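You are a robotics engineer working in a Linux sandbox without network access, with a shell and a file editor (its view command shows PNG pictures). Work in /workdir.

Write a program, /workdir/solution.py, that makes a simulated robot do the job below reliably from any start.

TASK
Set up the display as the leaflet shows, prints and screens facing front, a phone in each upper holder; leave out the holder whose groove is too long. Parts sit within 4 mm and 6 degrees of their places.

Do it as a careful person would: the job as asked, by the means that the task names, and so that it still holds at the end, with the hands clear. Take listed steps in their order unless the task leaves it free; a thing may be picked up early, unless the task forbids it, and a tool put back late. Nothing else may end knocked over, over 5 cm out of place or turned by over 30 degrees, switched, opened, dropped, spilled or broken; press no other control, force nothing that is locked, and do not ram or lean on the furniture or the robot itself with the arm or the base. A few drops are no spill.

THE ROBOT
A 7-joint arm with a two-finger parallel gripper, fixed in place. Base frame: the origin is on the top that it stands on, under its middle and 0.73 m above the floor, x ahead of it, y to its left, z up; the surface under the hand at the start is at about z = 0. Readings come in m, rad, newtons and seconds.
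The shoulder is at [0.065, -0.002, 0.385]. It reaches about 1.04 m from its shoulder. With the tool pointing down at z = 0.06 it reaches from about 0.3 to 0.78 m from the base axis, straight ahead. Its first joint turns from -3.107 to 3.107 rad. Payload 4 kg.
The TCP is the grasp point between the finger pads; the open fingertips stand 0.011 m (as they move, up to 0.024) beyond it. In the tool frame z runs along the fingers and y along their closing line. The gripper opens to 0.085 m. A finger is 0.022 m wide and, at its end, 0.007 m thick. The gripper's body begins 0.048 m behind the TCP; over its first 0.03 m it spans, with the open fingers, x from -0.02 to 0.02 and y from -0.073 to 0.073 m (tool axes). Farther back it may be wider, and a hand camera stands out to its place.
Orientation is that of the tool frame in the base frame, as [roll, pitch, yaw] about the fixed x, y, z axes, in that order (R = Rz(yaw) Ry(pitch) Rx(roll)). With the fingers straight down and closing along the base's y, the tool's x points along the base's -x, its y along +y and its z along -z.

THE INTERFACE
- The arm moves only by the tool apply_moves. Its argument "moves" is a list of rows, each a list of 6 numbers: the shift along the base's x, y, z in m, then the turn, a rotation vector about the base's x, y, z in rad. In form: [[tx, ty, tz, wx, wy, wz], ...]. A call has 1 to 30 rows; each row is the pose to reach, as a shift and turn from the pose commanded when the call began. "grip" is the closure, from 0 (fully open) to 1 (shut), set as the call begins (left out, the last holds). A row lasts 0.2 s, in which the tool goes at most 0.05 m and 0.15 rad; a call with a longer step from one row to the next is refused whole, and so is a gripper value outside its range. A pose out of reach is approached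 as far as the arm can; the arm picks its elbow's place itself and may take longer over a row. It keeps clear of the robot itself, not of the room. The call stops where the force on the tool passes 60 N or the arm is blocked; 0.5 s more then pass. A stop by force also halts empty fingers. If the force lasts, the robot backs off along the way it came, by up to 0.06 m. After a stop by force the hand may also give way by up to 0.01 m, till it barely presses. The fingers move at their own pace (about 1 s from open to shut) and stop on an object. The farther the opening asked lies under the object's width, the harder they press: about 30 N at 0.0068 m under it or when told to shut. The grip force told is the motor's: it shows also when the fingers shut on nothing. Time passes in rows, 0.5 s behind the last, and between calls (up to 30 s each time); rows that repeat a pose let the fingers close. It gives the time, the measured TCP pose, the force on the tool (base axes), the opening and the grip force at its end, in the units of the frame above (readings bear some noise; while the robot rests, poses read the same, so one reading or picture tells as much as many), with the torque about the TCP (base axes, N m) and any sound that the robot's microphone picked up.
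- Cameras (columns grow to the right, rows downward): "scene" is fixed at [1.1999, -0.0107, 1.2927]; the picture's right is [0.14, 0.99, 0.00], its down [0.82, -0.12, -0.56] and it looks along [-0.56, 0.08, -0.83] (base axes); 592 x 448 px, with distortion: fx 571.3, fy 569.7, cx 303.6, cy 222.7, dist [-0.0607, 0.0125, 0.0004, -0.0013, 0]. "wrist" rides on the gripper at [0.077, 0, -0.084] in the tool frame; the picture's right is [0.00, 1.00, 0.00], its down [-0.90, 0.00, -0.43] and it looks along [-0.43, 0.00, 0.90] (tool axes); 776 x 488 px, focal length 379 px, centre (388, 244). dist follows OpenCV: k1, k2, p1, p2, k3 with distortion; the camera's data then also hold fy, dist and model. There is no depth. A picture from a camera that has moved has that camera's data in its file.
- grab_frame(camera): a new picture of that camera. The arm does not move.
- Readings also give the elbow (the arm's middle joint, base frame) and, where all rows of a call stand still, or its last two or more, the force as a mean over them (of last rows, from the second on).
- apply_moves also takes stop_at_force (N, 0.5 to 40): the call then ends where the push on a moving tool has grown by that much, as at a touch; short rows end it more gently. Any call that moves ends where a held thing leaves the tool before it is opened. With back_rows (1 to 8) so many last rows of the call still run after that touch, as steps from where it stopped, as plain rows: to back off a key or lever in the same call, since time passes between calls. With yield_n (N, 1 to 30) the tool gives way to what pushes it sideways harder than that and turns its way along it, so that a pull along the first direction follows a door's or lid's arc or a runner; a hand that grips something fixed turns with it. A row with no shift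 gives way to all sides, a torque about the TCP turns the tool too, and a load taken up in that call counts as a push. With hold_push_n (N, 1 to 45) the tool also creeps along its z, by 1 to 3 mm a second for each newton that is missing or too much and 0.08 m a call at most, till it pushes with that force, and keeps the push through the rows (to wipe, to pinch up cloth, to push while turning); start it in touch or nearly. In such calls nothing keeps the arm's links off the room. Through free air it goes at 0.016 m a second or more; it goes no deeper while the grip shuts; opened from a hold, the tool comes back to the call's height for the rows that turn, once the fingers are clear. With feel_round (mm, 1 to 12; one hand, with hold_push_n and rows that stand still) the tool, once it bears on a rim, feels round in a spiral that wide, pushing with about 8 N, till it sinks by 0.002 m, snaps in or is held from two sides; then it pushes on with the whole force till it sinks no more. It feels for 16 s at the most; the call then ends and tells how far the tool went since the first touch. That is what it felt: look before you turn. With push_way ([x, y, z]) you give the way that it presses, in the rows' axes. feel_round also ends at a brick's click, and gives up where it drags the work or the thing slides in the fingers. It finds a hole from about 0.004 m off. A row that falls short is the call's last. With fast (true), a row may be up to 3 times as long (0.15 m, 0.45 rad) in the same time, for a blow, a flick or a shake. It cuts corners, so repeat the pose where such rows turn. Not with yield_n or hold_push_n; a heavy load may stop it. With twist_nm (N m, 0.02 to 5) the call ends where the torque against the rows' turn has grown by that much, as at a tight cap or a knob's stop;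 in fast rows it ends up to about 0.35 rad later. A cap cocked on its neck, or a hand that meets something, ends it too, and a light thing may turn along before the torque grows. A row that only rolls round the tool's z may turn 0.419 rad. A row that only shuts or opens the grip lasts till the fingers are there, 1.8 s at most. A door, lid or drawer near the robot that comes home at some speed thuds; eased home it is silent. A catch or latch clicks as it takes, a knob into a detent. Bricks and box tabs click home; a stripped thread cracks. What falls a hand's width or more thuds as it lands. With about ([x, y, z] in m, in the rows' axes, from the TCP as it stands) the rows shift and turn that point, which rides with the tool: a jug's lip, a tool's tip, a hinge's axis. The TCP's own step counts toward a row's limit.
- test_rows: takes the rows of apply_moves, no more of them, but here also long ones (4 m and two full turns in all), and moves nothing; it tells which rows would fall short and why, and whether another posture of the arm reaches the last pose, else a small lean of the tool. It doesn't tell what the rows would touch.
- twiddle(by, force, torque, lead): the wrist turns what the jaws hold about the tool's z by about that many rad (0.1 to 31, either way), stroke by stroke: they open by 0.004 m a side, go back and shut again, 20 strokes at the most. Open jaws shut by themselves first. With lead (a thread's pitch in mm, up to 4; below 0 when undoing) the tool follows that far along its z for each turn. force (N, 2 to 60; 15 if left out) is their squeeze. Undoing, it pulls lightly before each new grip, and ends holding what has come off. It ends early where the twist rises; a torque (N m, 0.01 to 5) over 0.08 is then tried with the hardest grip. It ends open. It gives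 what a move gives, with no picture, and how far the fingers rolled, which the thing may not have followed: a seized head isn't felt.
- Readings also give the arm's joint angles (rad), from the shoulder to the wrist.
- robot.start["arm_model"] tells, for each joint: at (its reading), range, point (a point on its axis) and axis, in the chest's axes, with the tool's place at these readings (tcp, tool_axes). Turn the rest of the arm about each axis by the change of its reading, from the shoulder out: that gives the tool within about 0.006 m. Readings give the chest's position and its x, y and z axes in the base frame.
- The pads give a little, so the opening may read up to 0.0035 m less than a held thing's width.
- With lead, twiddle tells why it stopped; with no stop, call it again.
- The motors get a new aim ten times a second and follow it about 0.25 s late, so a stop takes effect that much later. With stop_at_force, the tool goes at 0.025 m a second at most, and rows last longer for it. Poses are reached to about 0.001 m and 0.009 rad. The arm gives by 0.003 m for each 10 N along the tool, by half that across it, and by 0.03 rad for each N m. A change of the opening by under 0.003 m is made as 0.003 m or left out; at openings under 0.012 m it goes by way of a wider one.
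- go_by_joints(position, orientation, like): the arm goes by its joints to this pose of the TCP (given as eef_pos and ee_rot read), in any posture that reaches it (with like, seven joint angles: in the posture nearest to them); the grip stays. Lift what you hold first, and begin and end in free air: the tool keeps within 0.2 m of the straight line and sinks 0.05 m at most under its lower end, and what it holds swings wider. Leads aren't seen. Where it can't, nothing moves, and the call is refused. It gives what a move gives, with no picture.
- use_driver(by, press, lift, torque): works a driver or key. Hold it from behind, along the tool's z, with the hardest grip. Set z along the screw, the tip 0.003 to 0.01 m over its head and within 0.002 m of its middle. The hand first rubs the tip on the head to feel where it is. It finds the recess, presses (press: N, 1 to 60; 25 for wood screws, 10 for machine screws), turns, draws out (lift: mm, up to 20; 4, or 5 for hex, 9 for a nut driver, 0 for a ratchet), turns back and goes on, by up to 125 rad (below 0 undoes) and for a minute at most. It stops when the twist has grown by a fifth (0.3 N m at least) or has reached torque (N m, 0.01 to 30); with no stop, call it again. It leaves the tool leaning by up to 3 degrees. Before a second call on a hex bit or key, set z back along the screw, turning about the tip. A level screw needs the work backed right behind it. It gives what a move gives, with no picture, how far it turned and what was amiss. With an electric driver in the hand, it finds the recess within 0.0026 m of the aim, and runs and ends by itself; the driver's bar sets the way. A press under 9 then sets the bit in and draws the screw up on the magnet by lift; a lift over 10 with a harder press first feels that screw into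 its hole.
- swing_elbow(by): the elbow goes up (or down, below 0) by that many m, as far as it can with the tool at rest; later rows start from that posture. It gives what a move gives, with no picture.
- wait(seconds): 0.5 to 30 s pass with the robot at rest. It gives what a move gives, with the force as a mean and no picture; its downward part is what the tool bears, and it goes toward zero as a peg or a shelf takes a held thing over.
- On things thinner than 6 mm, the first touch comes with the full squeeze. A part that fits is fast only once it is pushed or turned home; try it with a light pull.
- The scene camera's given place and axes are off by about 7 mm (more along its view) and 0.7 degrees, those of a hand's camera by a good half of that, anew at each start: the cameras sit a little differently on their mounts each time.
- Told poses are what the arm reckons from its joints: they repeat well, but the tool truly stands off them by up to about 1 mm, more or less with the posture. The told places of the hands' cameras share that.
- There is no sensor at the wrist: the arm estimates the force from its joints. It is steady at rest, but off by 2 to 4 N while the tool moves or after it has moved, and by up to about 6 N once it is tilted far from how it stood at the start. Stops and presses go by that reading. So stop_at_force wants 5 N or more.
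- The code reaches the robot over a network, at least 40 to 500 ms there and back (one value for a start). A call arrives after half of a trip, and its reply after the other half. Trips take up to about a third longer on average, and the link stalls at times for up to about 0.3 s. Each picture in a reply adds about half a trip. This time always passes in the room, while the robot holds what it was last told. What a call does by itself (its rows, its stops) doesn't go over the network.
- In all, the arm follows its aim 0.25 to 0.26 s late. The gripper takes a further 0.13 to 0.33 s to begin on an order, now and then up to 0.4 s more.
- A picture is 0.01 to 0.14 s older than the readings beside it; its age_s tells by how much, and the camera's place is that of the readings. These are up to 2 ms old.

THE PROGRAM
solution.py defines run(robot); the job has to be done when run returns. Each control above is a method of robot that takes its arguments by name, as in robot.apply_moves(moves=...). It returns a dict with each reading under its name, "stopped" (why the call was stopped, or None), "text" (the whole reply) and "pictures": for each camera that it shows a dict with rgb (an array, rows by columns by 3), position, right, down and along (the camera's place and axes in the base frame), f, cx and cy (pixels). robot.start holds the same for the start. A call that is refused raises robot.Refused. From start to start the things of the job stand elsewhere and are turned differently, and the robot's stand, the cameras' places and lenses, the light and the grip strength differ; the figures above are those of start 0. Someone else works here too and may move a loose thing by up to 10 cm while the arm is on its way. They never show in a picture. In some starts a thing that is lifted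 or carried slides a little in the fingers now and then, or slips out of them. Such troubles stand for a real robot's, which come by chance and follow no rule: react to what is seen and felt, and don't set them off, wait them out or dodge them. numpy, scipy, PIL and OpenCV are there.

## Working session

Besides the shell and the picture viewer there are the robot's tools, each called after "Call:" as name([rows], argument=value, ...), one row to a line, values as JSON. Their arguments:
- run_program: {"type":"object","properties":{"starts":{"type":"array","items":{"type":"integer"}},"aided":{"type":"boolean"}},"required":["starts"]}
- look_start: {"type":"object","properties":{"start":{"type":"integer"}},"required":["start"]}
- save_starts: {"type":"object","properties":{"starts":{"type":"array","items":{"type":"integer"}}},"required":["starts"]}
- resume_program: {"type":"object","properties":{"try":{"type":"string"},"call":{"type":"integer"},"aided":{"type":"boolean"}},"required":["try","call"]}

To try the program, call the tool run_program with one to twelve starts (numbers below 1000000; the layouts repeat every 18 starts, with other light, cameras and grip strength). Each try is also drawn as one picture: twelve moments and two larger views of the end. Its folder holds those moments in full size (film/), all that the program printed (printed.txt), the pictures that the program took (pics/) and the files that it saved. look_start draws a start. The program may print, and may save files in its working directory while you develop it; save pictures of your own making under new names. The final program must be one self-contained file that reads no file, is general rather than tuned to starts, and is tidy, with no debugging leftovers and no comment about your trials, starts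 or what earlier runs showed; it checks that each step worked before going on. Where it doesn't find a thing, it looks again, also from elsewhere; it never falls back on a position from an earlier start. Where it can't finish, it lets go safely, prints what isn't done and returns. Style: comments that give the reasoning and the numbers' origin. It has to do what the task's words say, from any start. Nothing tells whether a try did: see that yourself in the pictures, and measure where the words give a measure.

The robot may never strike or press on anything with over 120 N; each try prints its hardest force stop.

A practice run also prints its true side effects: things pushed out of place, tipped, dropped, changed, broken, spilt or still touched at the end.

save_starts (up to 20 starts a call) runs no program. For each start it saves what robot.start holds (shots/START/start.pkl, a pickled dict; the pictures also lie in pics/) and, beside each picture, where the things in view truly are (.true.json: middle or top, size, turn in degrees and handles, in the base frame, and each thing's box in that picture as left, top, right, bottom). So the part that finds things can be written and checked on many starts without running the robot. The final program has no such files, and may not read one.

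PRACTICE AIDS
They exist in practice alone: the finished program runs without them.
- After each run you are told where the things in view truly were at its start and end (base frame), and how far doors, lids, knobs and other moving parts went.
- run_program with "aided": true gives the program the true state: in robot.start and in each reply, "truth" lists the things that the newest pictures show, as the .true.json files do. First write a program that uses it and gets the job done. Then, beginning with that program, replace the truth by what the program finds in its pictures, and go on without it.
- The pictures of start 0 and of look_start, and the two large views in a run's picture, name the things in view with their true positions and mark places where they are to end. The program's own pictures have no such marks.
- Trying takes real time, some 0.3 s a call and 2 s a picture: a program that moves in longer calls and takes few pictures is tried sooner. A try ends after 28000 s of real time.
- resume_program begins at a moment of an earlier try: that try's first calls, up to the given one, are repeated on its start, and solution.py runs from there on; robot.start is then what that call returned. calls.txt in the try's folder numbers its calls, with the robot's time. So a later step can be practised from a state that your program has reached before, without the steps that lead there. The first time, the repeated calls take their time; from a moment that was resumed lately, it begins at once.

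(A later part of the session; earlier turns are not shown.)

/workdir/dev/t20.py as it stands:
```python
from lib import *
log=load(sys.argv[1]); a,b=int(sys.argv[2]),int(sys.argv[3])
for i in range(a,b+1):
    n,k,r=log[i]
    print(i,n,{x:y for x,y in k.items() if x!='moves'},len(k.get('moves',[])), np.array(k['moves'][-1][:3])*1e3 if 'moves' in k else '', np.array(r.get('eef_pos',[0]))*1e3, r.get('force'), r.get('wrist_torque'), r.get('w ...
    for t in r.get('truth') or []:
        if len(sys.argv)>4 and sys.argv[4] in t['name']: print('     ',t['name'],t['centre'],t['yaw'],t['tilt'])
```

Call:
run_program(starts=[100,101,102,103,104,105,106,107,108,109,110,111], aided=true)

```text
start 100: the program ran to its end; ended at 732 s after 319 calls; force stops 0; side effects: none; picture: runs/040_start100/film.png
truly, at the start (base frame, m): display riser middle [0.383, 0.058, 0.057], turned 135.0 degrees; display riser middle [0.342, 0.099, 0.057], turned 135.0 degrees; display shelf middle [0.534, 0.049, 0.029], turned -135.0 degrees; green sign middle [0.431, 0.144, 0.062], turned 135.0 degrees; dummy phone middle [0.023, 0.397, 0.085], turned 135.0 degrees; yellow phone holder middle [0.124, 0.456, 0.033], turned 45.0 degrees; yellow name tile middle [0.555, 0.211, 0.027], turned 135.0 degrees; dummy phone middle [-0.059, 0.479, 0.085], turned 135.0 degrees; purple phone holder middle [0.138, 0.598, 0.033], turned 45.0 degrees; purple name tile middle [0.502, 0.264, 0.027], turned 135.0 degrees; white phone holder middle [0.194, 0.528, 0.033], turned 152.0 degrees; white name tile middle [0.513, 0.169, 0.027], turned 135.0 degrees; red phone holder middle [-0.004, 0.583, 0.032], turned 45.0 degrees; red name tile middle [0.46, 0.222, 0.027], turned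 135.0 degrees; display leaflet middle [0.32, -0.17, 0.133], turned 133.0 degrees
truly, at the end (base frame, m): display riser middle [0.311, 0.155, 0.061], turned 135.0 degrees; display riser middle [0.12, 0.345, 0.061], turned 135.0 degrees; display shelf middle [0.215, 0.25, 0.112], turned 135.0 degrees; green sign middle [0.215, 0.25, 0.165], turned 135.0 degrees; dummy phone middle [0.258, 0.171, 0.179], turned 135.0 degrees; yellow phone holder middle [0.267, 0.181, 0.125], turned 45.0 degrees; yellow name tile middle [0.308, 0.223, 0.114], turned 135.0 degrees; dummy phone middle [0.135, 0.289, 0.179], turned 135.0 degrees; purple phone holder middle [0.146, 0.3, 0.125], turned 45.0 degrees; purple name tile middle [0.188, 0.343, 0.114], turned 135.0 degrees; white phone holder middle [0.337, 0.288, 0.048], turned 45.0 degrees; white name tile middle [0.378, 0.329, 0.037], turned 135.0 degrees; red phone holder middle [0.253, 0.373, 0.047], turned 44.0 degrees; red name tile middle [0.293, 0.414, 0.037], turned 135.0 degrees; display plinth middle [0.26, 0.295, 0.021], turned 135.0 degrees; display ware board middle [0.274, 0.309, 0.021], turned 135.0 degrees
The display is set up.

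start 101: the program ran to its end; ended at 775 s after 337 calls; force stops 0; side effects: none; picture: runs/040_start101/film.png
truly, at the start (base frame, m): display riser middle [0.362, -0.38, 0.057], turned 90.0 degrees; display riser middle [0.362, -0.322, 0.057], turned 90.0 degrees; display shelf middle [0.462, -0.493, 0.029], turned -180.0 degrees; green sign middle [0.457, -0.353, 0.062], turned 90.0 degrees; dummy phone middle [0.347, 0.115, 0.085], turned 90.0 degrees; yellow phone holder middle [0.443, 0.1, 0.033], turned 91.0 degrees; yellow name tile middle [0.592, -0.393, 0.027], turned 90.0 degrees; dummy phone middle [0.347, 0.23, 0.085], turned 90.0 degrees; purple phone holder middle [0.57, 0.175, 0.033], turned 0.0 degrees; purple name tile middle [0.592, -0.318, 0.027], turned 90.0 degrees; white phone holder middle [0.541, 0.08, 0.033], turned -77.0 degrees; white name tile middle [0.532, -0.393, 0.027], turned 90.0 degrees; red phone holder middle [0.45, 0.247, 0.032], turned 13.0 degrees; red name tile middle [0.532, -0.318, 0.027], turned 90.0 degrees; display leaflet middle [0.15, -0.492, 0.133], turned 89.0 degrees
truly, at the end (base frame, m): display riser middle [0.379, -0.26, 0.061], turned 90.0 degrees; display riser middle [0.379, 0.01, 0.061], turned 90.0 degrees; display shelf middle [0.38, -0.125, 0.112], turned 90.0 degrees; green sign middle [0.379, -0.124, 0.165], turned 90.0 degrees; dummy phone middle [0.352, -0.209, 0.179], turned 90.0 degrees; yellow phone holder middle [0.366, -0.209, 0.125], turned -1.0 degrees; yellow name tile middle [0.426, -0.209, 0.114], turned 90.0 degrees; dummy phone middle [0.351, -0.04, 0.179], turned 91.0 degrees; purple phone holder middle [0.367, -0.04, 0.125], turned 1.0 degrees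; purple name tile middle [0.426, -0.039, 0.114], turned 90.0 degrees; white phone holder middle [0.492, -0.185, 0.048], turned 0.0 degrees; white name tile middle [0.551, -0.185, 0.037], turned 90.0 degrees; red phone holder middle [0.491, -0.065, 0.047], turned 0.0 degrees; red name tile middle [0.55, -0.065, 0.037], turned 90.0 degrees; display plinth middle [0.442, -0.125, 0.021], turned 90.0 degrees; display ware board middle [0.462, -0.125, 0.021], turned 90.0 degrees
The display is set up.

start 102: the program ran to its end; ended at 474 s after 134 calls; force stops 0; side effects: none; picture: runs/040_start102/film.png
truly, at the start (base frame, m): display riser middle [0.419, -0.048, 0.057], turned 135.0 degrees; display riser middle [0.378, -0.007, 0.057], turned 135.0 degrees; display shelf middle [0.624, -0.09, 0.029], turned -130.0 degrees; green sign middle [0.467, 0.038, 0.062], turned 135.0 degrees; dummy phone middle [0.058, 0.291, 0.085], turned 135.0 degrees; yellow phone holder middle [0.159, 0.35, 0.033], turned 45.0 degrees; yellow name tile middle [0.59, 0.105, 0.027], turned 135.0 degrees; dummy phone middle [-0.023, 0.373, 0.085], turned 135.0 degrees; purple phone holder middle [0.173, 0.492, 0.033], turned 45.0 degrees; purple name tile middle [0.537, 0.158, 0.027], turned 135.0 degrees; white phone holder middle [0.237, 0.428, 0.033], turned 45.0 degrees; white name tile middle [0.548, 0.063, 0.027], turned 135.0 degrees; red phone holder middle [0.045, 0.472, 0.032], turned -37.0 degrees; red name tile middle [0.495, 0.116, 0.027], turned 135.0 degrees; display plinth middle [0.295, 0.189, 0.021], turned 135.0 degrees; display ware board middle [0.309, 0.203, 0.021], turned 135.0 degrees
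truly, at the end (base frame, m): display riser middle [0.419, -0.048, 0.057], turned 135.0 degrees; display riser middle [0.348, 0.044, 0.036], turned 135.0 degrees; display shelf middle [0.624, -0.09, 0.029], turned -130.0 degrees; green sign middle [0.467, 0.038, 0.062], turned 135.0 degrees; dummy phone middle [0.058, 0.291, 0.085], turned 135.0 degrees; yellow phone holder middle [0.159, 0.35, 0.033], turned 45.0 degrees; yellow name tile middle [0.59, 0.105, 0.027], turned 135.0 degrees; dummy phone middle [-0.023, 0.373, 0.085], turned 135.0 degrees; purple phone holder middle [0.173, 0.492, 0.033], turned 45.0 degrees; purple name tile middle [0.537, 0.158, 0.027], turned 135.0 degrees; white phone holder middle [0.237, 0.428, 0.033], turned 45.0 degrees; white name tile middle [0.548, 0.063, 0.027], turned 135.0 degrees; red phone holder middle [0.045, 0.472, 0.032], turned -37.0 degrees; red name tile middle [0.495, 0.116, 0.027], turned 135.0 degrees; display plinth middle [0.314, 0.208, 0.021], turned 135.0 degrees; display ware board middle [0.309, 0.203, 0.021], turned 135.0 degrees
riser: it slipped out of the fingers
riser: it is not where it was
Stopped: the riser is not to be found
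Not in place: riser, riser, shelf, sign, yellow holder, purple holder, white holder, red holder, yellow name tile, purple name tile, white name tile, red name tile, phone, phone.

start 103: the program ran to its end; ended at 646 s after 341 calls; force stops 0; side effects: none; picture: runs/040_start103/film.png
truly, at the start (base frame, m): display riser middle [0.454, -0.013, 0.057], turned 135.0 degrees; display riser middle [0.413, 0.028, 0.057], turned 135.0 degrees; display shelf middle [0.605, -0.022, 0.029], turned -135.0 degrees; green sign middle [0.502, 0.074, 0.062], turned 135.0 degrees; dummy phone middle [0.093, 0.327, 0.085], turned 135.0 degrees; yellow phone holder middle [0.194, 0.385, 0.033], turned 45.0 degrees; yellow name tile middle [0.626, 0.141, 0.027], turned 135.0 degrees; dummy phone middle [0.012, 0.408, 0.085], turned 135.0 degrees; purple phone holder middle [0.208, 0.527, 0.033], turned 45.0 degrees; purple name tile middle [0.573, 0.194, 0.027], turned 135.0 degrees; white phone holder middle [0.272, 0.463, 0.033], turned 45.0 degrees; white name tile middle [0.583, 0.099, 0.027], turned 135.0 degrees; red phone holder middle [0.07, 0.508, 0.032], turned 173.0 degrees; red name tile middle [0.53, 0.152, 0.027], turned 135.0 degrees; display plinth middle [0.33, 0.224, 0.021], turned 135.0 degrees; display ware board middle [0.344, 0.238, 0.021], turned 135.0 degrees
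truly, at the end (base frame, m): display riser middle [0.382, 0.084, 0.061], turned 135.0 degrees; display shelf middle [0.287, 0.18, 0.112], turned 135.0 degrees; green sign middle [0.288, 0.18, 0.165], turned 135.0 degrees; dummy phone middle [0.329, 0.101, 0.179], turned 135.0 degrees; yellow phone holder middle [0.339, 0.111, 0.125], turned 45.0 degrees; yellow name tile middle [0.381, 0.152, 0.114], turned 135.0 degrees; dummy phone middle [0.207, 0.218, 0.179], turned 135.0 degrees; purple phone holder middle [0.218, 0.23, 0.125], turned 45.0 degrees; purple name tile middle [0.26, 0.272, 0.114], turned 135.0 degrees; white phone holder middle [0.41, 0.218, 0.048], turned 45.0 degrees; white name tile middle [0.45, 0.258, 0.037], turned 135.0 degrees; red phone holder middle [0.324, 0.302, 0.047], turned 45.0 degrees; red name tile middle [0.365, 0.343, 0.037], turned 135.0 degrees; display plinth middle [0.331, 0.225, 0.021], turned 135.0 degrees; display ware board middle [0.344, 0.238, 0.021], turned 135.0 degrees
The display is set up.

start 104: the program ran to its end; ended at 739 s after 337 calls; force stops 0; side effects: none; picture: runs/040_start104/film.png
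truly, at the start (base frame, m): display riser middle [0.383, -0.013, 0.057], turned 135.0 degrees; display riser middle [0.342, 0.028, 0.057], turned 135.0 degrees; display shelf middle [0.534, -0.022, 0.029], turned -135.0 degrees; green sign middle [0.431, 0.074, 0.062], turned 135.0 degrees; dummy phone middle [0.022, 0.327, 0.085], turned 135.0 degrees; yellow phone holder middle [0.113, 0.396, 0.033], turned 160.0 degrees; yellow name tile middle [0.555, 0.141, 0.027], turned 135.0 degrees; dummy phone middle [-0.059, 0.408, 0.085], turned 135.0 degrees; purple phone holder middle [0.138, 0.527, 0.033], turned 45.0 degrees; purple name tile middle [0.502, 0.194, 0.027], turned 135.0 degrees; white phone holder middle [0.201, 0.463, 0.033], turned 45.0 degrees; white name tile middle [0.513, 0.098, 0.027], turned 135.0 degrees; red phone holder middle [-0.004, 0.513, 0.032], turned 45.0 degrees; red name tile middle [0.46, 0.152, 0.027], turned 135.0 degrees; display plinth middle [0.259, 0.224, 0.021], turned 135.0 degrees; display ware board middle [0.274, 0.238, 0.021], turned 135.0 degrees
truly, at the end (base frame, m): display riser middle [0.327, 0.1, 0.061], turned 135.0 degrees; display riser middle [0.135, 0.291, 0.061], turned 135.0 degrees; display shelf middle [0.231, 0.195, 0.112], turned 135.0 degrees; green sign middle [0.231, 0.196, 0.165], turned 135.0 degrees; dummy phone middle [0.272, 0.116, 0.179], turned 136.0 degrees; yellow phone holder middle [0.282, 0.126, 0.125], turned 45.0 degrees; yellow name tile middle [0.324, 0.169, 0.114], turned 135.0 degrees; dummy phone middle [0.151, 0.234, 0.179], turned 135.0 degrees; purple phone holder middle [0.161, 0.246, 0.125], turned 45.0 degrees; purple name tile middle [0.204, 0.288, 0.114], turned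 135.0 degrees; white phone holder middle [0.353, 0.233, 0.048], turned 45.0 degrees; white name tile middle [0.395, 0.274, 0.037], turned 135.0 degrees; red phone holder middle [0.267, 0.318, 0.047], turned 45.0 degrees; red name tile middle [0.31, 0.359, 0.037], turned 136.0 degrees; display plinth middle [0.275, 0.24, 0.021], turned 135.0 degrees; display ware board middle [0.274, 0.238, 0.021], turned 135.0 degrees
The display is set up.

start 105: the program ran to its end; ended at 901 s after 382 calls; force stops 0; side effects: none; picture: runs/040_start105/film.png
truly, at the start (base frame, m): display riser middle [0.212, -0.28, 0.057], turned 90.0 degrees; display riser middle [0.212, -0.222, 0.057], turned 90.0 degrees; display shelf middle [0.362, -0.472, 0.028], turned -180.0 degrees; green sign middle [0.307, -0.253, 0.062], turned 90.0 degrees; dummy phone middle [0.197, 0.215, 0.085], turned 90.0 degrees; yellow phone holder middle [0.297, 0.199, 0.033], turned -119.0 degrees; yellow name tile middle [0.442, -0.293, 0.027], turned 90.0 degrees; dummy phone middle [0.197, 0.33, 0.085], turned 90.0 degrees; purple phone holder middle [0.42, 0.275, 0.033], turned 0.0 degrees; purple name tile middle [0.442, -0.218, 0.027], turned 90.0 degrees; white phone holder middle [0.42, 0.185, 0.033], turned 0.0 degrees; white name tile middle [0.382, -0.293, 0.027], turned 90.0 degrees; red phone holder middle [0.31, 0.365, 0.032], turned 0.0 degrees; red name tile middle [0.382, -0.218, 0.027], turned 90.0 degrees; display plinth middle [0.292, -0.025, 0.021], turned 90.0 degrees; display ware board middle [0.312, -0.025, 0.021], turned 90.0 degrees
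truly, at the end (base frame, m): display riser middle [0.229, -0.161, 0.061], turned 90.0 degrees; display riser middle [0.229, 0.11, 0.061], turned 90.0 degrees; display shelf middle [0.229, -0.026, 0.112], turned 90.0 degrees; green sign middle [0.229, -0.026, 0.165], turned 90.0 degrees; dummy phone middle [0.201, -0.112, 0.179], turned 91.0 degrees; yellow phone holder middle [0.215, -0.111, 0.125], turned 1.0 degrees; yellow name tile middle [0.275, -0.111, 0.114], turned 90.0 degrees; dummy phone middle [0.2, 0.058, 0.179], turned 89.0 degrees; purple phone holder middle [0.215, 0.059, 0.125], turned -1.0 degrees; purple name tile middle [0.275, 0.059, 0.114], turned 90.0 degrees; white phone holder middle [0.341, -0.086, 0.048], turned 0.0 degrees; white name tile middle [0.4, -0.086, 0.037], turned 90.0 degrees; red phone holder middle [0.342, 0.035, 0.047], turned 0.0 degrees; red name tile middle [0.4, 0.035, 0.037], turned 90.0 degrees; display plinth middle [0.292, -0.025, 0.021], turned 90.0 degrees; display ware board middle [0.312, -0.025, 0.021], turned 90.0 degrees
riser: it missed its place
phone: it slipped out of the fingers
The display is set up.

start 106: the program ran to its end; ended at 747 s after 357 calls; force stops 0; side effects: none; picture: runs/040_start106/film.png
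truly, at the start (base frame, m): display riser middle [0.383, -0.013, 0.057], turned 135.0 degrees; display riser middle [0.342, 0.028, 0.057], turned 135.0 degrees; display shelf middle [0.607, -0.036, 0.029], turned 53.0 degrees; green sign middle [0.431, 0.074, 0.062], turned 135.0 degrees; dummy phone middle [0.022, 0.327, 0.085], turned 135.0 degrees; yellow phone holder middle [0.113, 0.395, 0.033], turned -148.0 degrees; yellow name tile middle [0.555, 0.141, 0.027], turned 135.0 degrees; dummy phone middle [-0.059, 0.408, 0.085], turned 135.0 degrees; purple phone holder middle [0.138, 0.527, 0.033], turned 45.0 degrees; purple name tile middle [0.502, 0.194, 0.027], turned 135.0 degrees; white phone holder middle [0.201, 0.463, 0.033], turned 45.0 degrees; white name tile middle [0.513, 0.098, 0.027], turned 135.0 degrees; red phone holder middle [-0.004, 0.513, 0.032], turned 45.0 degrees; red name tile middle [0.46, 0.152, 0.027], turned 135.0 degrees; display plinth middle [0.259, 0.224, 0.021], turned 135.0 degrees; display ware board middle [0.274, 0.238, 0.021], turned 135.0 degrees
truly, at the end (base frame, m): display riser middle [0.329, 0.103, 0.061], turned 135.0 degrees; display shelf middle [0.234, 0.199, 0.112], turned 135.0 degrees; green sign middle [0.234, 0.199, 0.165], turned 135.0 degrees; dummy phone middle [0.275, 0.12, 0.179], turned 135.0 degrees; yellow phone holder middle [0.284, 0.131, 0.125], turned 45.0 degrees; yellow name tile middle [0.326, 0.172, 0.114], turned 135.0 degrees; dummy phone middle [0.152, 0.238, 0.179], turned 136.0 degrees; purple phone holder middle [0.163, 0.25, 0.125], turned 46.0 degrees; purple name tile middle [0.206, 0.292, 0.114], turned 135.0 degrees; white phone holder middle [0.356, 0.237, 0.048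], turned 44.0 degrees; white name tile middle [0.397, 0.278, 0.037], turned 135.0 degrees; red phone holder middle [0.27, 0.321, 0.047], turned 44.0 degrees; red name tile middle [0.311, 0.363, 0.037], turned 135.0 degrees; display plinth middle [0.278, 0.244, 0.021], turned 135.0 degrees; display ware board middle [0.274, 0.239, 0.021], turned 135.0 degrees
shelf: it slipped out of the fingers
yellow holder: it slipped out of the fingers
The display is set up.

start 107: the program ran to its end; ended at 910 s after 470 calls; force stops 0; side effects: none; picture: runs/040_start107/film.png
truly, at the start (base frame, m): display riser middle [0.212, -0.38, 0.057], turned 90.0 degrees; display riser middle [0.212, -0.322, 0.057], turned 90.0 degrees; display shelf middle [0.312, -0.493, 0.029], turned 180.0 degrees; green sign middle [0.307, -0.353, 0.062], turned 90.0 degrees; dummy phone middle [0.197, 0.115, 0.085], turned 90.0 degrees; yellow phone holder middle [0.31, 0.085, 0.033], turned 0.0 degrees; yellow name tile middle [0.442, -0.393, 0.027], turned 90.0 degrees; dummy phone middle [0.197, 0.23, 0.085], turned 90.0 degrees; purple phone holder middle [0.42, 0.175, 0.033], turned 0.0 degrees; purple name tile middle [0.442, -0.318, 0.027], turned 90.0 degrees; white phone holder middle [0.42, 0.085, 0.033], turned 0.0 degrees; white name tile middle [0.382, -0.393, 0.027], turned 90.0 degrees; red phone holder middle [0.31, 0.265, 0.032], turned 0.0 degrees; red name tile middle [0.382, -0.318, 0.027], turned 90.0 degrees; display plinth middle [0.292, -0.125, 0.021], turned 90.0 degrees; display ware board middle [0.312, -0.125, 0.021], turned 90.0 degrees
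truly, at the end (base frame, m): display shelf middle [0.229, -0.125, 0.112], turned 90.0 degrees; green sign middle [0.23, -0.125, 0.165], turned 90.0 degrees; dummy phone middle [0.201, -0.211, 0.179], turned 91.0 degrees; yellow phone holder middle [0.215, -0.211, 0.125], turned 1.0 degrees; yellow name tile middle [0.275, -0.21, 0.114], turned 90.0 degrees; dummy phone middle [0.2, -0.04, 0.179], turned 93.0 degrees; purple phone holder middle [0.216, -0.039, 0.125], turned 3.0 degrees; purple name tile middle [0.276, -0.041, 0.114], turned 90.0 degrees; white phone holder middle [0.342, -0.186, 0.048], turned 0.0 degrees; white name tile middle [0.4, -0.185, 0.037], turned 90.0 degrees; red phone holder middle [0.341, -0.065, 0.047], turned -1.0 degrees; red name tile middle [0.401, -0.065, 0.037], turned 90.0 degrees; display plinth middle [0.292, -0.125, 0.021], turned 90.0 degrees; display ware board middle [0.312, -0.125, 0.021], turned 90.0 degrees
The display is set up.

start 108: the program ran to its end; ended at 676 s after 347 calls; force stops 0; side effects: none; picture: runs/040_start108/film.png
truly, at the start (base frame, m): display riser middle [0.454, -0.013, 0.057], turned 135.0 degrees; display riser middle [0.413, 0.028, 0.057], turned 135.0 degrees; display shelf middle [0.605, -0.022, 0.029], turned -135.0 degrees; green sign middle [0.502, 0.074, 0.062], turned 135.0 degrees; dummy phone middle [0.093, 0.327, 0.085], turned 135.0 degrees; yellow phone holder middle [0.194, 0.385, 0.033], turned 45.0 degrees; yellow name tile middle [0.626, 0.141, 0.027], turned 135.0 degrees; dummy phone middle [0.012, 0.408, 0.085], turned 135.0 degrees; purple phone holder middle [0.208, 0.527, 0.033], turned 45.0 degrees; purple name tile middle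 [0.573, 0.194, 0.027], turned 135.0 degrees; white phone holder middle [0.272, 0.463, 0.033], turned 45.0 degrees; white name tile middle [0.583, 0.099, 0.027], turned 135.0 degrees; red phone holder middle [0.067, 0.513, 0.032], turned 45.0 degrees; red name tile middle [0.53, 0.152, 0.027], turned 135.0 degrees; long yellow phone holder middle [0.142, 0.588, 0.033], turned 45.0 degrees; display plinth middle [0.33, 0.224, 0.021], turned 135.0 degrees
truly, at the end (base frame, m): display riser middle [0.381, 0.084, 0.061], turned 135.0 degrees; display riser middle [0.19, 0.275, 0.061], turned 135.0 degrees; display shelf middle [0.286, 0.18, 0.112], turned 135.0 degrees; green sign middle [0.286, 0.181, 0.165], turned 135.0 degrees; dummy phone middle [0.328, 0.1, 0.179], turned 134.0 degrees; yellow phone holder middle [0.338, 0.111, 0.125], turned 44.0 degrees; yellow name tile middle [0.379, 0.153, 0.114], turned 135.0 degrees; dummy phone middle [0.207, 0.22, 0.179], turned 135.0 degrees; purple phone holder middle [0.217, 0.232, 0.125], turned 45.0 degrees; purple name tile middle [0.259, 0.274, 0.114], turned 135.0 degrees; white phone holder middle [0.408, 0.217, 0.048], turned 45.0 degrees; white name tile middle [0.449, 0.259, 0.037], turned 135.0 degrees; red phone holder middle [0.323, 0.302, 0.047], turned 45.0 degrees; red name tile middle [0.364, 0.343, 0.037], turned 135.0 degrees; display plinth middle [0.33, 0.224, 0.021], turned 135.0 degrees; display ware board middle [0.344, 0.238, 0.021], turned 135.0 degrees
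The display is set up.

start 109: the program ran to its end; ended at 665 s after 351 calls; force stops 0; side effects: none; picture: runs/040_start109/film.png
truly, at the start (base frame, m): display riser middle [0.383, -0.013, 0.057], turned 135.0 degrees; display riser middle [0.342, 0.028, 0.057], turned 135.0 degrees; display shelf middle [0.534, -0.022, 0.029], turned -135.0 degrees; green sign middle [0.431, 0.074, 0.062], turned 135.0 degrees; dummy phone middle [0.022, 0.327, 0.085], turned 135.0 degrees; yellow phone holder middle [0.124, 0.385, 0.033], turned 45.0 degrees; yellow name tile middle [0.555, 0.141, 0.027], turned 135.0 degrees; dummy phone middle [-0.059, 0.408, 0.085], turned 135.0 degrees; purple phone holder middle [0.138, 0.527, 0.033], turned 45.0 degrees; purple name tile middle [0.502, 0.194, 0.027], turned 135.0 degrees; white phone holder middle [0.201, 0.463, 0.033], turned 45.0 degrees; white name tile middle [0.513, 0.098, 0.027], turned 135.0 degrees; red phone holder middle [-0.004, 0.513, 0.032], turned 45.0 degrees; red name tile middle [0.46, 0.152, 0.027], turned 135.0 degrees; display plinth middle [0.259, 0.224, 0.021], turned 135.0 degrees; display ware board middle [0.274, 0.238, 0.021], turned 135.0 degrees
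truly, at the end (base frame, m): display riser middle [0.326, 0.099, 0.061], turned 135.0 degrees; display riser middle [0.135, 0.29, 0.061], turned 135.0 degrees; display shelf middle [0.231, 0.195, 0.112], turned 135.0 degrees; green sign middle [0.231, 0.195, 0.165], turned 135.0 degrees; dummy phone middle [0.274, 0.116, 0.179], turned 135.0 degrees; yellow phone holder middle [0.283, 0.127, 0.125], turned 45.0 degrees; yellow name tile middle [0.324, 0.168, 0.114], turned 135.0 degrees; dummy phone middle [0.151, 0.235, 0.179], turned 134.0 degrees; purple phone holder middle [0.162, 0.246, 0.125], turned 44.0 degrees; purple name tile middle [0.204, 0.288, 0.114], turned 135.0 degrees; white phone holder middle [0.354, 0.233, 0.048], turned 45.0 degrees; white name tile middle [0.394, 0.274, 0.037], turned 135.0 degrees; red phone holder middle [0.268, 0.317, 0.047], turned 45.0 degrees; red name tile middle [0.309, 0.358, 0.037], turned 135.0 degrees; display plinth middle [0.275, 0.24, 0.021], turned 135.0 degrees; display ware board middle [0.274, 0.239, 0.021], turned 135.0 degrees
The display is set up.

start 110: the program ran to its end; ended at 678 s after 332 calls; force stops 0; side effects: none; picture: runs/040_start110/film.png
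truly, at the start (base frame, m): display riser middle [0.489, -0.048, 0.057], turned 135.0 degrees; display riser middle [0.448, -0.007, 0.057], turned 135.0 degrees; display shelf middle [0.64, -0.057, 0.029], turned -135.0 degrees; green sign middle [0.537, 0.038, 0.062], turned 135.0 degrees; dummy phone middle [0.129, 0.291, 0.085], turned 135.0 degrees; yellow phone holder middle [0.232, 0.345, 0.033], turned -125.0 degrees; yellow name tile middle [0.661, 0.106, 0.027], turned 135.0 degrees; dummy phone middle [0.047, 0.373, 0.085], turned 135.0 degrees; purple phone holder middle [0.244, 0.492, 0.033], turned 45.0 degrees; purple name tile middle [0.608, 0.159, 0.027], turned 135.0 degrees; white phone holder middle [0.307, 0.428, 0.033], turned 45.0 degrees; white name tile middle [0.619, 0.063, 0.027], turned 135.0 degrees; red phone holder middle [0.098, 0.465, 0.032], turned -20.0 degrees; red name tile middle [0.566, 0.116, 0.027], turned 135.0 degrees; display plinth middle [0.365, 0.189, 0.021], turned 135.0 degrees; display ware board middle [0.38, 0.203, 0.021], turned 135.0 degrees
truly, at the end (base frame, m): display riser middle [0.417, 0.049, 0.061], turned 135.0 degrees; display riser middle [0.225, 0.24, 0.061], turned 135.0 degrees; display shelf middle [0.322, 0.145, 0.112], turned 135.0 degrees; green sign middle [0.322, 0.145, 0.165], turned 135.0 degrees; dummy phone middle [0.363, 0.066, 0.179], turned 135.0 degrees; yellow phone holder middle [0.373, 0.076, 0.125], turned 45.0 degrees; yellow name tile middle [0.414, 0.118, 0.114], turned 135.0 degrees; dummy phone middle [0.241, 0.184, 0.179], turned 136.0 degrees; purple phone holder middle [0.252, 0.196, 0.125], turned 46.0 degrees; purple name tile middle [0.294, 0.238, 0.114],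 turned 135.0 degrees; white phone holder middle [0.443, 0.183, 0.048], turned 45.0 degrees; white name tile middle [0.485, 0.224, 0.037], turned 135.0 degrees; red phone holder middle [0.358, 0.267, 0.047], turned 45.0 degrees; red name tile middle [0.4, 0.309, 0.037], turned 135.0 degrees; display plinth middle [0.366, 0.189, 0.021], turned 135.0 degrees; display ware board middle [0.38, 0.203, 0.021], turned 135.0 degrees
The display is set up.

start 111: the program ran to its end; ended at 641 s after 337 calls; force stops 0; side effects: none; picture: runs/040_start111/film.png
truly, at the start (base frame, m): display riser middle [0.383, -0.013, 0.057], turned 135.0 degrees; display riser middle [0.342, 0.028, 0.057], turned 135.0 degrees; display shelf middle [0.564, -0.069, 0.029], turned 37.0 degrees; green sign middle [0.431, 0.074, 0.062], turned 135.0 degrees; dummy phone middle [0.022, 0.327, 0.085], turned 135.0 degrees; yellow phone holder middle [0.124, 0.385, 0.033], turned 45.0 degrees; yellow name tile middle [0.555, 0.141, 0.027], turned 135.0 degrees; dummy phone middle [-0.059, 0.408, 0.085], turned 135.0 degrees; purple phone holder middle [0.138, 0.527, 0.033], turned 45.0 degrees; purple name tile middle [0.502, 0.194, 0.027], turned 135.0 degrees; white phone holder middle [0.201, 0.463, 0.033], turned 45.0 degrees; white name tile middle [0.513, 0.098, 0.027], turned 135.0 degrees; red phone holder middle [-0.009, 0.495, 0.032], turned 139.0 degrees; red name tile middle [0.46, 0.152, 0.027], turned 135.0 degrees; long yellow phone holder middle [0.072, 0.588, 0.033], turned 45.0 degrees; display plinth middle [0.259, 0.224, 0.021], turned 135.0 degrees
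truly, at the end (base frame, m): display riser middle [0.326, 0.1, 0.061], turned 135.0 degrees; display riser middle [0.135, 0.291, 0.061], turned 135.0 degrees; display shelf middle [0.23, 0.196, 0.112], turned 135.0 degrees; green sign middle [0.23, 0.196, 0.165], turned 135.0 degrees; dummy phone middle [0.271, 0.116, 0.179], turned 135.0 degrees; yellow phone holder middle [0.281, 0.126, 0.125], turned 45.0 degrees; yellow name tile middle [0.323, 0.169, 0.114], turned 135.0 degrees; dummy phone middle [0.15, 0.236, 0.179], turned 135.0 degrees; purple phone holder middle [0.161, 0.247, 0.125], turned 45.0 degrees; purple name tile middle [0.203, 0.289, 0.114], turned 135.0 degrees; white phone holder middle [0.354, 0.233, 0.048], turned 45.0 degrees; white name tile middle [0.394, 0.275, 0.037], turned 135.0 degrees; red phone holder middle [0.268, 0.318, 0.047], turned 45.0 degrees; red name tile middle [0.31, 0.359, 0.037], turned 135.0 degrees; display plinth middle [0.275, 0.24, 0.021], turned 135.0 degrees; display ware board middle [0.274, 0.238, 0.021], turned 135.0 degrees
The display is set up.
```

```bash
cd /workdir; ls; ls runs | tail -20; cat runs/040_start102/notes.txt | tail -60
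```

```text
dev
lay.py
pics
runs
shots
solution.py
start0
035_start58
035_start63
035_start71
036_start38
037_start38
038_start38
039_start59
039_start63
040_start100
040_start101
040_start102
040_start103
040_start104
040_start105
040_start106
040_start107
040_start108
040_start109
040_start110
040_start111
99 holder purple True 0.88 0.83 [303.3 -102.3 -0.05 0.01 0.02 -1.05] [2250, 1977, 1771, 1839, 1619, 1529]
99 holder white True 0.69 0.75 [210.8 -101.7 0.73 0.01 -0.01 -0.87] [5324, 4529, 4136, 4174, 4084, 3581]
99 holder white True 0.31 0.51 [62.5 -50.4 -0.22 0.00 0.01 -2.20] [5516, 5408, 5411, 2920, 2811, 2811]
99 holder white True 0.12 0.29 [-67.0 -51.0 0.05 0.00 0.01 -179.9] [1251, 1383, 1383, -315, -270, -276]
99 holder red True 0.91 0.89 [380.4 2.58 -0.05 -0.00 0.02 -82.7] [8406, 8412, 7581, 8217, 7763, 7765]
99 holder red False 0.81 0.31 [415.5 4.46 0.04 0.00 0.01 -87.7] [4507, 4598, 4935, 4589, 4612, 5050]
106 fit riser [-0.05 0.10 0.04 -0.02 -0.18 0.34] 0.16 503
106 fit riser [0.32 -0.71 -0.01 0.04 0.09 2.18] 0.12 592
106 plate riser 0.42 [168.4 38.8 -0.01 0.21 0.17 41.0] [0.40 0.40 0.41 0.41 0.41 0.42]
106 holder yellow True 0.79 0.86 [210.4 8.99 0.09 0.03 -0.00 -0.20] [13253, 12075, 12112, 11639, 10910, 10910]
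106 holder yellow False 0.62 0.68 [391.2 -98.9 -0.11 -0.02 0.03 0.34] [3358, 3302, 3165, 3740, 3469, 3308]
106 holder yellow False 0.51 0.20 [407.6 -96.9 -0.00 -0.00 -0.00 136.7] [2507, 2544, 2393, 2541, 2706, 2803]
106 holder purple True 0.92 0.87 [301.8 -101.3 -0.00 0.03 0.03 -1.58] [12769, 12789, 10046, 10448, 10261, 8840]
106 holder white True 0.72 0.69 [210.5 -101.6 0.41 0.03 -0.02 -0.02] [8725, 8214, 6881, 6656, 6128, 5625]
106 holder white True 0.21 0.25 [-70.0 -52.2 -0.02 -0.00 0.00 -83.1] [301, 1732, 1456, 725, 262, 745]
106 holder white True 0.31 0.38 [56.4 -49.8 -0.28 0.01 -0.00 2.88] [5115, 4896, 4896, 3240, 3122, 3122]
106 holder red False 0.82 0.70 [386.9 3.61 0.01 0.00 0.00 -81.7] [3202, 3199, 2803, 3222, 3168, 3169]
106 holder red True 0.89 0.96 [380.6 2.43 -0.15 -0.00 0.03 -81.9] [1855, 3197, 2319, 2700, 2674, 2091]
113 fit riser [1.81 0.31 0.03 0.10 0.01 2.41] 0.18 428
113 fit riser [3.20 -7.55 -3.80 0.37 -0.21 -2.37] 0.24 320
113 plate riser 0.47 [234.3 -32.6 0.01 -0.23 0.06 0.92] [0.43 0.45 0.45 0.46 0.46 0.47]
113 holder yellow False 0.76 0.82 [391.2 -99.2 -0.20 0.00 0.03 -0.47] [5728, 5614, 5423, 6422, 5690, 5663]
113 holder yellow True 0.72 0.82 [210.6 8.68 -0.06 0.02 0.03 0.42] [11707, 10457, 10477, 9295, 8847, 8847]
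113 holder yellow False 0.61 0.17 [409.3 -95.8 -0.02 -0.00 0.01 142.3] [2122, 3487, 2525, 2823, 3676, 4060]
113 holder purple True 0.92 0.86 [300.7 -101.8 0.12 0.02 -0.00 -0.28] [10713, 8988, 8988, 8688, 7512, 7503]
113 holder white True 0.84 0.82 [210.4 -101.8 0.50 0.02 0.01 -0.11] [13201, 11120, 11120, 11023, 9687, 9691]
113 holder white True 0.28 0.26 [-71.6 -51.7 0.00 0.00 0.00 -78.6] [1758, 1246, 567, 994, 994, -247]
113 holder white True 0.33 0.36 [55.4 -50.8 -0.17 0.01 0.00 1.21] [3079, 2992, 2992, 2114, 1940, 1916]
113 holder red True 0.91 0.95 [378.4 1.60 0.16 -0.02 -0.01 -82.3] [8802, 8803, 7640, 8058, 7687, 7687]
119 fit riser [6.54 -8.82 -0.95 -1.47 -0.53 4.26] 0.29 349
119 fit riser [4.62 7.72 -2.48 -0.46 0.11 9.59] 0.36 387
119 plate riser 0.41 [-146.8 -26.0 -0.03 0.01 -0.12 -8.81] [0.34 0.37 0.38 0.39 0.39 0.41]
119 holder yellow True 0.64 0.87 [212.2 9.10 -0.18 0.00 0.04 0.16] [4740, 4741, 3473, 3566, 3414, 2680]
119 holder purple True 0.76 0.73 [304.2 -102.0 -0.03 0.01 0.01 -1.17] [2559, 2273, 1930, 2256, 2273, 1785]
119 holder white True 0.56 0.82 [213.3 -101.7 0.14 0.00 0.03 -0.80] [5754, 5729, 4091, 4333, 4515, 3192]
119 holder white True 0.22 0.50 [61.9 -49.9 -0.12 -0.00 0.01 -1.90] [2969, 2910, 2910, 1077, 1093, 1113]
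119 holder white True 0.05 0.50 [-63.3 -50.0 -0.21 0.01 -0.00 -0.12] [961, 699, 699, -1419, -1684, -1684]
119 holder red True 0.89 0.93 [380.6 1.80 -0.03 -0.02 0.00 -83.3] [3511, 3513, 3159, 3452, 3429, 3251]
126 fit riser [10.3 -10.6 -1.45 -0.15 0.46 5.19] 0.31 429
126 fit riser [9.74 9.22 0.81 0.64 -0.89 2.34] 0.29 545
126 plate riser 0.49 [157.1 -64.4 11.9 -0.10 0.77 0.33] [0.42 0.42 0.42 0.42 0.43 0.49]
126 holder yellow True 0.75 0.85 [210.6 9.10 0.11 -0.01 -0.01 -0.18] [8753, 7634, 7628, 7338, 7051, 7059]
126 holder yellow False 0.68 0.77 [392.1 -98.3 -0.11 -0.01 0.05 0.33] [6292, 6109, 5932, 6975, 6129, 6129]
126 holder yellow False 0.61 0.20 [404.8 -92.4 -0.05 -0.00 -0.00 -47.0] [5532, 5170, 5176, 5618, 5258, 5385]
126 holder purple True 0.89 0.83 [302.1 -100.9 0.15 0.01 0.02 -0.02] [8618, 8618, 6817, 6705, 6409, 5873]
126 holder white True 0.76 0.78 [210.4 -101.3 0.80 0.01 -0.01 -0.36] [9625, 8198, 8199, 7323, 7179, 6537]
126 holder white True 0.13 0.62 [60.2 -50.3 -0.21 -0.01 0.01 179.2] [1882, 1871, 1248, 18, -104, -644]
126 holder red True 0.85 0.79 [379.5 2.72 -0.16 -0.01 0.03 -80.7] [6199, 6203, 5252, 6117, 5741, 5734]
126 holder red True 0.84 0.80 [379.2 2.71 -0.13 -0.01 0.03 -80.7] [6174, 5755, 5245, 5156, 4516, 3639]
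133 fit riser [-0.61 -1.28 -0.00 -0.02 -0.01 1.37] 0.18 345
133 fit riser [-0.75 -0.03 -0.01 -0.04 -0.03 -1.89] 0.14 434
133 plate riser 0.61 [54.6 276.7 11.9 0.61 -0.18 -41.0] [0.40 0.42 0.45 0.47 0.59 0.61]
133 holder yellow True 0.77 0.84 [211.1 8.27 -0.35 0.02 -0.00 -0.53] [6743, 6152, 5740, 5794, 5589, 4829]
133 holder yellow False 0.32 0.32 [381.9 -102.2 -0.01 -0.01 0.00 8.57] [1019, 1077, 902, 1225, 985, 952]
133 holder purple True 0.88 0.91 [302.7 -102.6 -0.12 0.01 0.02 -1.46] [3668, 3141, 2587, 3023, 3047, 2374]
133 holder purple True 0.54 0.28 [309.7 -87.6 -0.02 0.00 -0.00 122.8] [2045, 2172, 1708, 2028, 1707, 1907]
133 holder white True 0.66 0.64 [211.3 -103.0 0.43 0.03 -0.01 -0.20] [7214, 6571, 5623, 6045, 6078, 4927]
133 holder white True 0.50 0.30 [55.1 -49.3 -0.03 0.00 0.00 2.41] [5667, 5423, 4846, 4616, 4794, 3871]
133 holder white True 0.26 0.24 [-54.3 -51.3 -0.00 0.00 0.00 -40.9] [650, 787, 286, 161, 12, -34]
133 TROUBLE giveup riser
```

```bash
cd /workdir/dev; python3 verdict.py 040_start100 040_start101 040_start102 040_start103 040_start104 040_start105 040_start106 040_start107 040_start108 040_start109 040_start110 040_start111 2>&1 | tail -80
```

```text
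== 040_start100 320 dummy phone [-0.9  2.6  0. ] yaw 0 tilt 21
== 040_start101 338 all within 2.4 mm / 2 deg
== 040_start102 135 display riser MISSING; display riser [ -5.   28.4 -25.5] yaw 0 tilt 90; display shelf [-429.9  -72.   -83. ] yaw 5 tilt 0; green sign [-228.4  -51.5 -103. ] yaw 0 tilt 0; yellow phone holder [295.  -66.3 -92. ] yaw 0 tilt 0; purple phone holder [ 215.5 -176.6  -92. ] yaw 0 tilt 0; white phone holder [270.  -51.1 -14.5] yaw 0 tilt 0; red phone holder [316.9  53.5 -15.5] yaw 8 tilt 0; yellow name tile [-183.  -139.8  -87. ] yaw 0 tilt 0; purple name tile [-278.  -139.8  -87. ] yaw 0 tilt 0; white name tile [-208.    45.1  -10. ] yaw 0 tilt 0; red name tile [-253.    45.1  -10. ] yaw 0 tilt 0; dummy phone MISSING; dummy phone MISSING
    42 STOP stopped in row 6: the held thing left the tool; the commanded pose is now the measured one
    43 TROUBLE riser it slipped out of the fingers
    83 TROUBLE giveup riser
    93 TROUBLE riser it is not where it was
    133 TROUBLE giveup riser
== 040_start103 342 dummy phone [-2.3  2.6  0. ] yaw 0 tilt 21
== 040_start104 338 dummy phone [-1.6  1.9  0. ] yaw 0 tilt 21
== 040_start105 383 dummy phone [-2.  2.  0.] yaw -1 tilt 21
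    63 TROUBLE riser it missed its place
    324 STOP stopped in row 7: the held thing left the tool; the commanded pose is now the measured one
    325 TROUBLE phone it slipped out of the fingers
== 040_start106 358 dummy phone [-0.1  3.3  0. ] yaw 1 tilt 21
    82 STOP stopped in row 5: the held thing left the tool; the commanded pose is now the measured one
    83 TROUBLE shelf it slipped out of the fingers
    134 STOP stopped in row 1: the held thing left the tool; the commanded pose is now the measured one
    135 TROUBLE yellow holder it slipped out of the fingers
== 040_start107 471 purple phone holder [1.  0.5 0. ] yaw 3 tilt 0; dummy phone [-0.  2.  0.] yaw 3 tilt 21
== 040_start108 348 purple name tile [ 0.6 -2.7  0. ] yaw 0 tilt 0
== 040_start109 352 dummy phone [-2.  -1.6  0. ] yaw 0 tilt 20
== 040_start110 333 all within 2.4 mm / 2 deg
== 040_start111 338 all within 2.4 mm / 2 deg
    2 REFUSED it found no way there; nothing moved
```

```bash
cd /workdir/dev; python3 t20.py 040_start102 30 48 2>&1 | cut -c1-220; python3 events.py 040_start102 | head -30; ls ../runs/040_start102 ../runs/040_start102/pics | head -60
```

```text
30 apply_moves {} 2 [-2.12 -2.13  4.  ] [365.9 261.1  41.1] [-0.7, 0.6, -1.1] [-0.02, -0.17, -0.03] 0.0851 87.6 
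31 apply_moves {} 7 [-0.05 -0.02 50.  ] [365.9 260.7  90.9] [-0.7, 1.0, -1.9] [-0.13, -0.16, -0.03] 0.0851 89.8 
32 apply_moves {'grip': 0.0} 18 [-87.48 -83.6  238.36] [278.6 177.3 329.9] [-0.5, -0.3, -1.7] [-0.02, -0.03, -0.02] 0.0851 94.1 
33 grab_frame {'camera': 'wrist'} 0  [0.] None None None None 
34 apply_moves {'grip': 0.7529411764705882} 22 [  99.36 -183.67 -193.69] [377.7  -6.8 136.4] [-0.5, -0.1, -0.3] [0.1, 0.01, 0.06] 0.0207 100.5 
35 grab_frame {'camera': 'wrist'} 0  [0.] None None None None 
36 apply_moves {} 1 [ -0.01  -0.78 -10.23] [377.7  -6.7 125.7] [-0.1, -0.6, 0.0] [0.07, -0.05, 0.05] 0.0207 101.7 
37 apply_moves {'stop_at_force': 8} 10 [  0.02  -0.27 -39.87] [377.9  -7.5  85.2] [-1.2, 0.8, -0.3] [-0.06, -0.14, 0.12] 0.0205 104.4 
38 apply_moves {'grip': 0.9529411764705882} 1 [0. 0. 0.] [377.3  -7.3  85.8] [-1.5, 0.9, -0.9] [-0.17, -0.19, 0.12] 0.012 106.0 
39 apply_moves {} 1 [0. 0. 0.] [377.3  -7.4  85.8] [-1.6, 0.8, -0.7] [-0.17, -0.17, 0.1] 0.012 106.9 
40 apply_moves {} 7 [-0.07 -0.11 50.  ] [378.   -7.6 136.2] [-1.0, 0.1, -1.5] [-0.04, -0.19, 0.01] 0.012 109.0 
41 grab_frame {'camera': 'wrist'} 0  [0.] None None None None 
42 apply_moves {} 26 [-183.25  244.67    8.09] [365.2  53.5 144.1] [-0.8, -0.8, -2.3] [0.12, -0.25, -0.03] 0.0032 111.3 stopped in row 6: the held thing left the tool; the commanded pose is now the measured one
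43 apply_moves {} 3 [0. 0. 0.] [365.2  53.5 144. ] [-0.7, -0.8, -2.4] [0.07, -0.2, -0.05] 0.0032 112.6 
44 apply_moves {'grip': 0.0} 16 [ -1.88  60.14 208.51] [362.9 113.9 353. ] [-0.3, 0.1, -1.9] [-0.08, -0.06, -0.06] 0.0849 116.5 
45 grab_frame {'camera': 'wrist'} 0  [0.] None None None None 
46 apply_moves {'grip': 0.0} 17 [ 60.75 -47.58  -0.2 ] [424.2  66.6 352. ] [-1.1, 0.5, -0.8] [-0.04, -0.14, 0.06] 0.0849 121.0 
47 grab_frame {'camera': 'wrist'} 0  [0.] None None None None 
48 apply_moves {'grip': 0.0} 17 [-36.39 -68.06   0.3 ] [386.9  -2.2 352.9] [0.9, 1.4, -1.8] [-0.19, 0.12, 0.08] 0.0849 125.5 
== 040_start102 135
  29 MOVED display plinth [295. 189.  21.] 135.0 0 -> [314. 208.  21.] 135.0 0 hand at 72 80
  42 IN HAND display riser [-18.9  -4.7  79. ] w 3.2 z 36.0 tilt 0 90
../runs/040_start102:
calls.txt
film
film.png
notes.txt
pics
printed.txt
rec.pkl
solution.py

../runs/040_start102/pics:
000_scene.json
000_scene.png
000_wrist.json
000_wrist.png
006_wrist.json
006_wrist.png
010_wrist.json
010_wrist.png
014_wrist.json
014_wrist.png
017_wrist.json
017_wrist.png
021_wrist.json
021_wrist.png
024_wrist.json
024_wrist.png
027_wrist.json
027_wrist.png
030_wrist.json
030_wrist.png
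034_wrist.json
034_wrist.png
045_wrist.json
045_wrist.png
048_wrist.json
048_wrist.png
055_wrist.json
055_wrist.png
060_wrist.json
060_wrist.png
063_wrist.json
063_wrist.png
065_wrist.json
065_wrist.png
069_wrist.json
069_wrist.png
072_wrist.json
072_wrist.png
074_wrist.json
074_wrist.png
078_wrist.json
078_wrist.png
080_wrist.json
080_wrist.png
083_wrist.json
083_wrist.png
086_wrist.json
086_wrist.png
088_wrist.json
```

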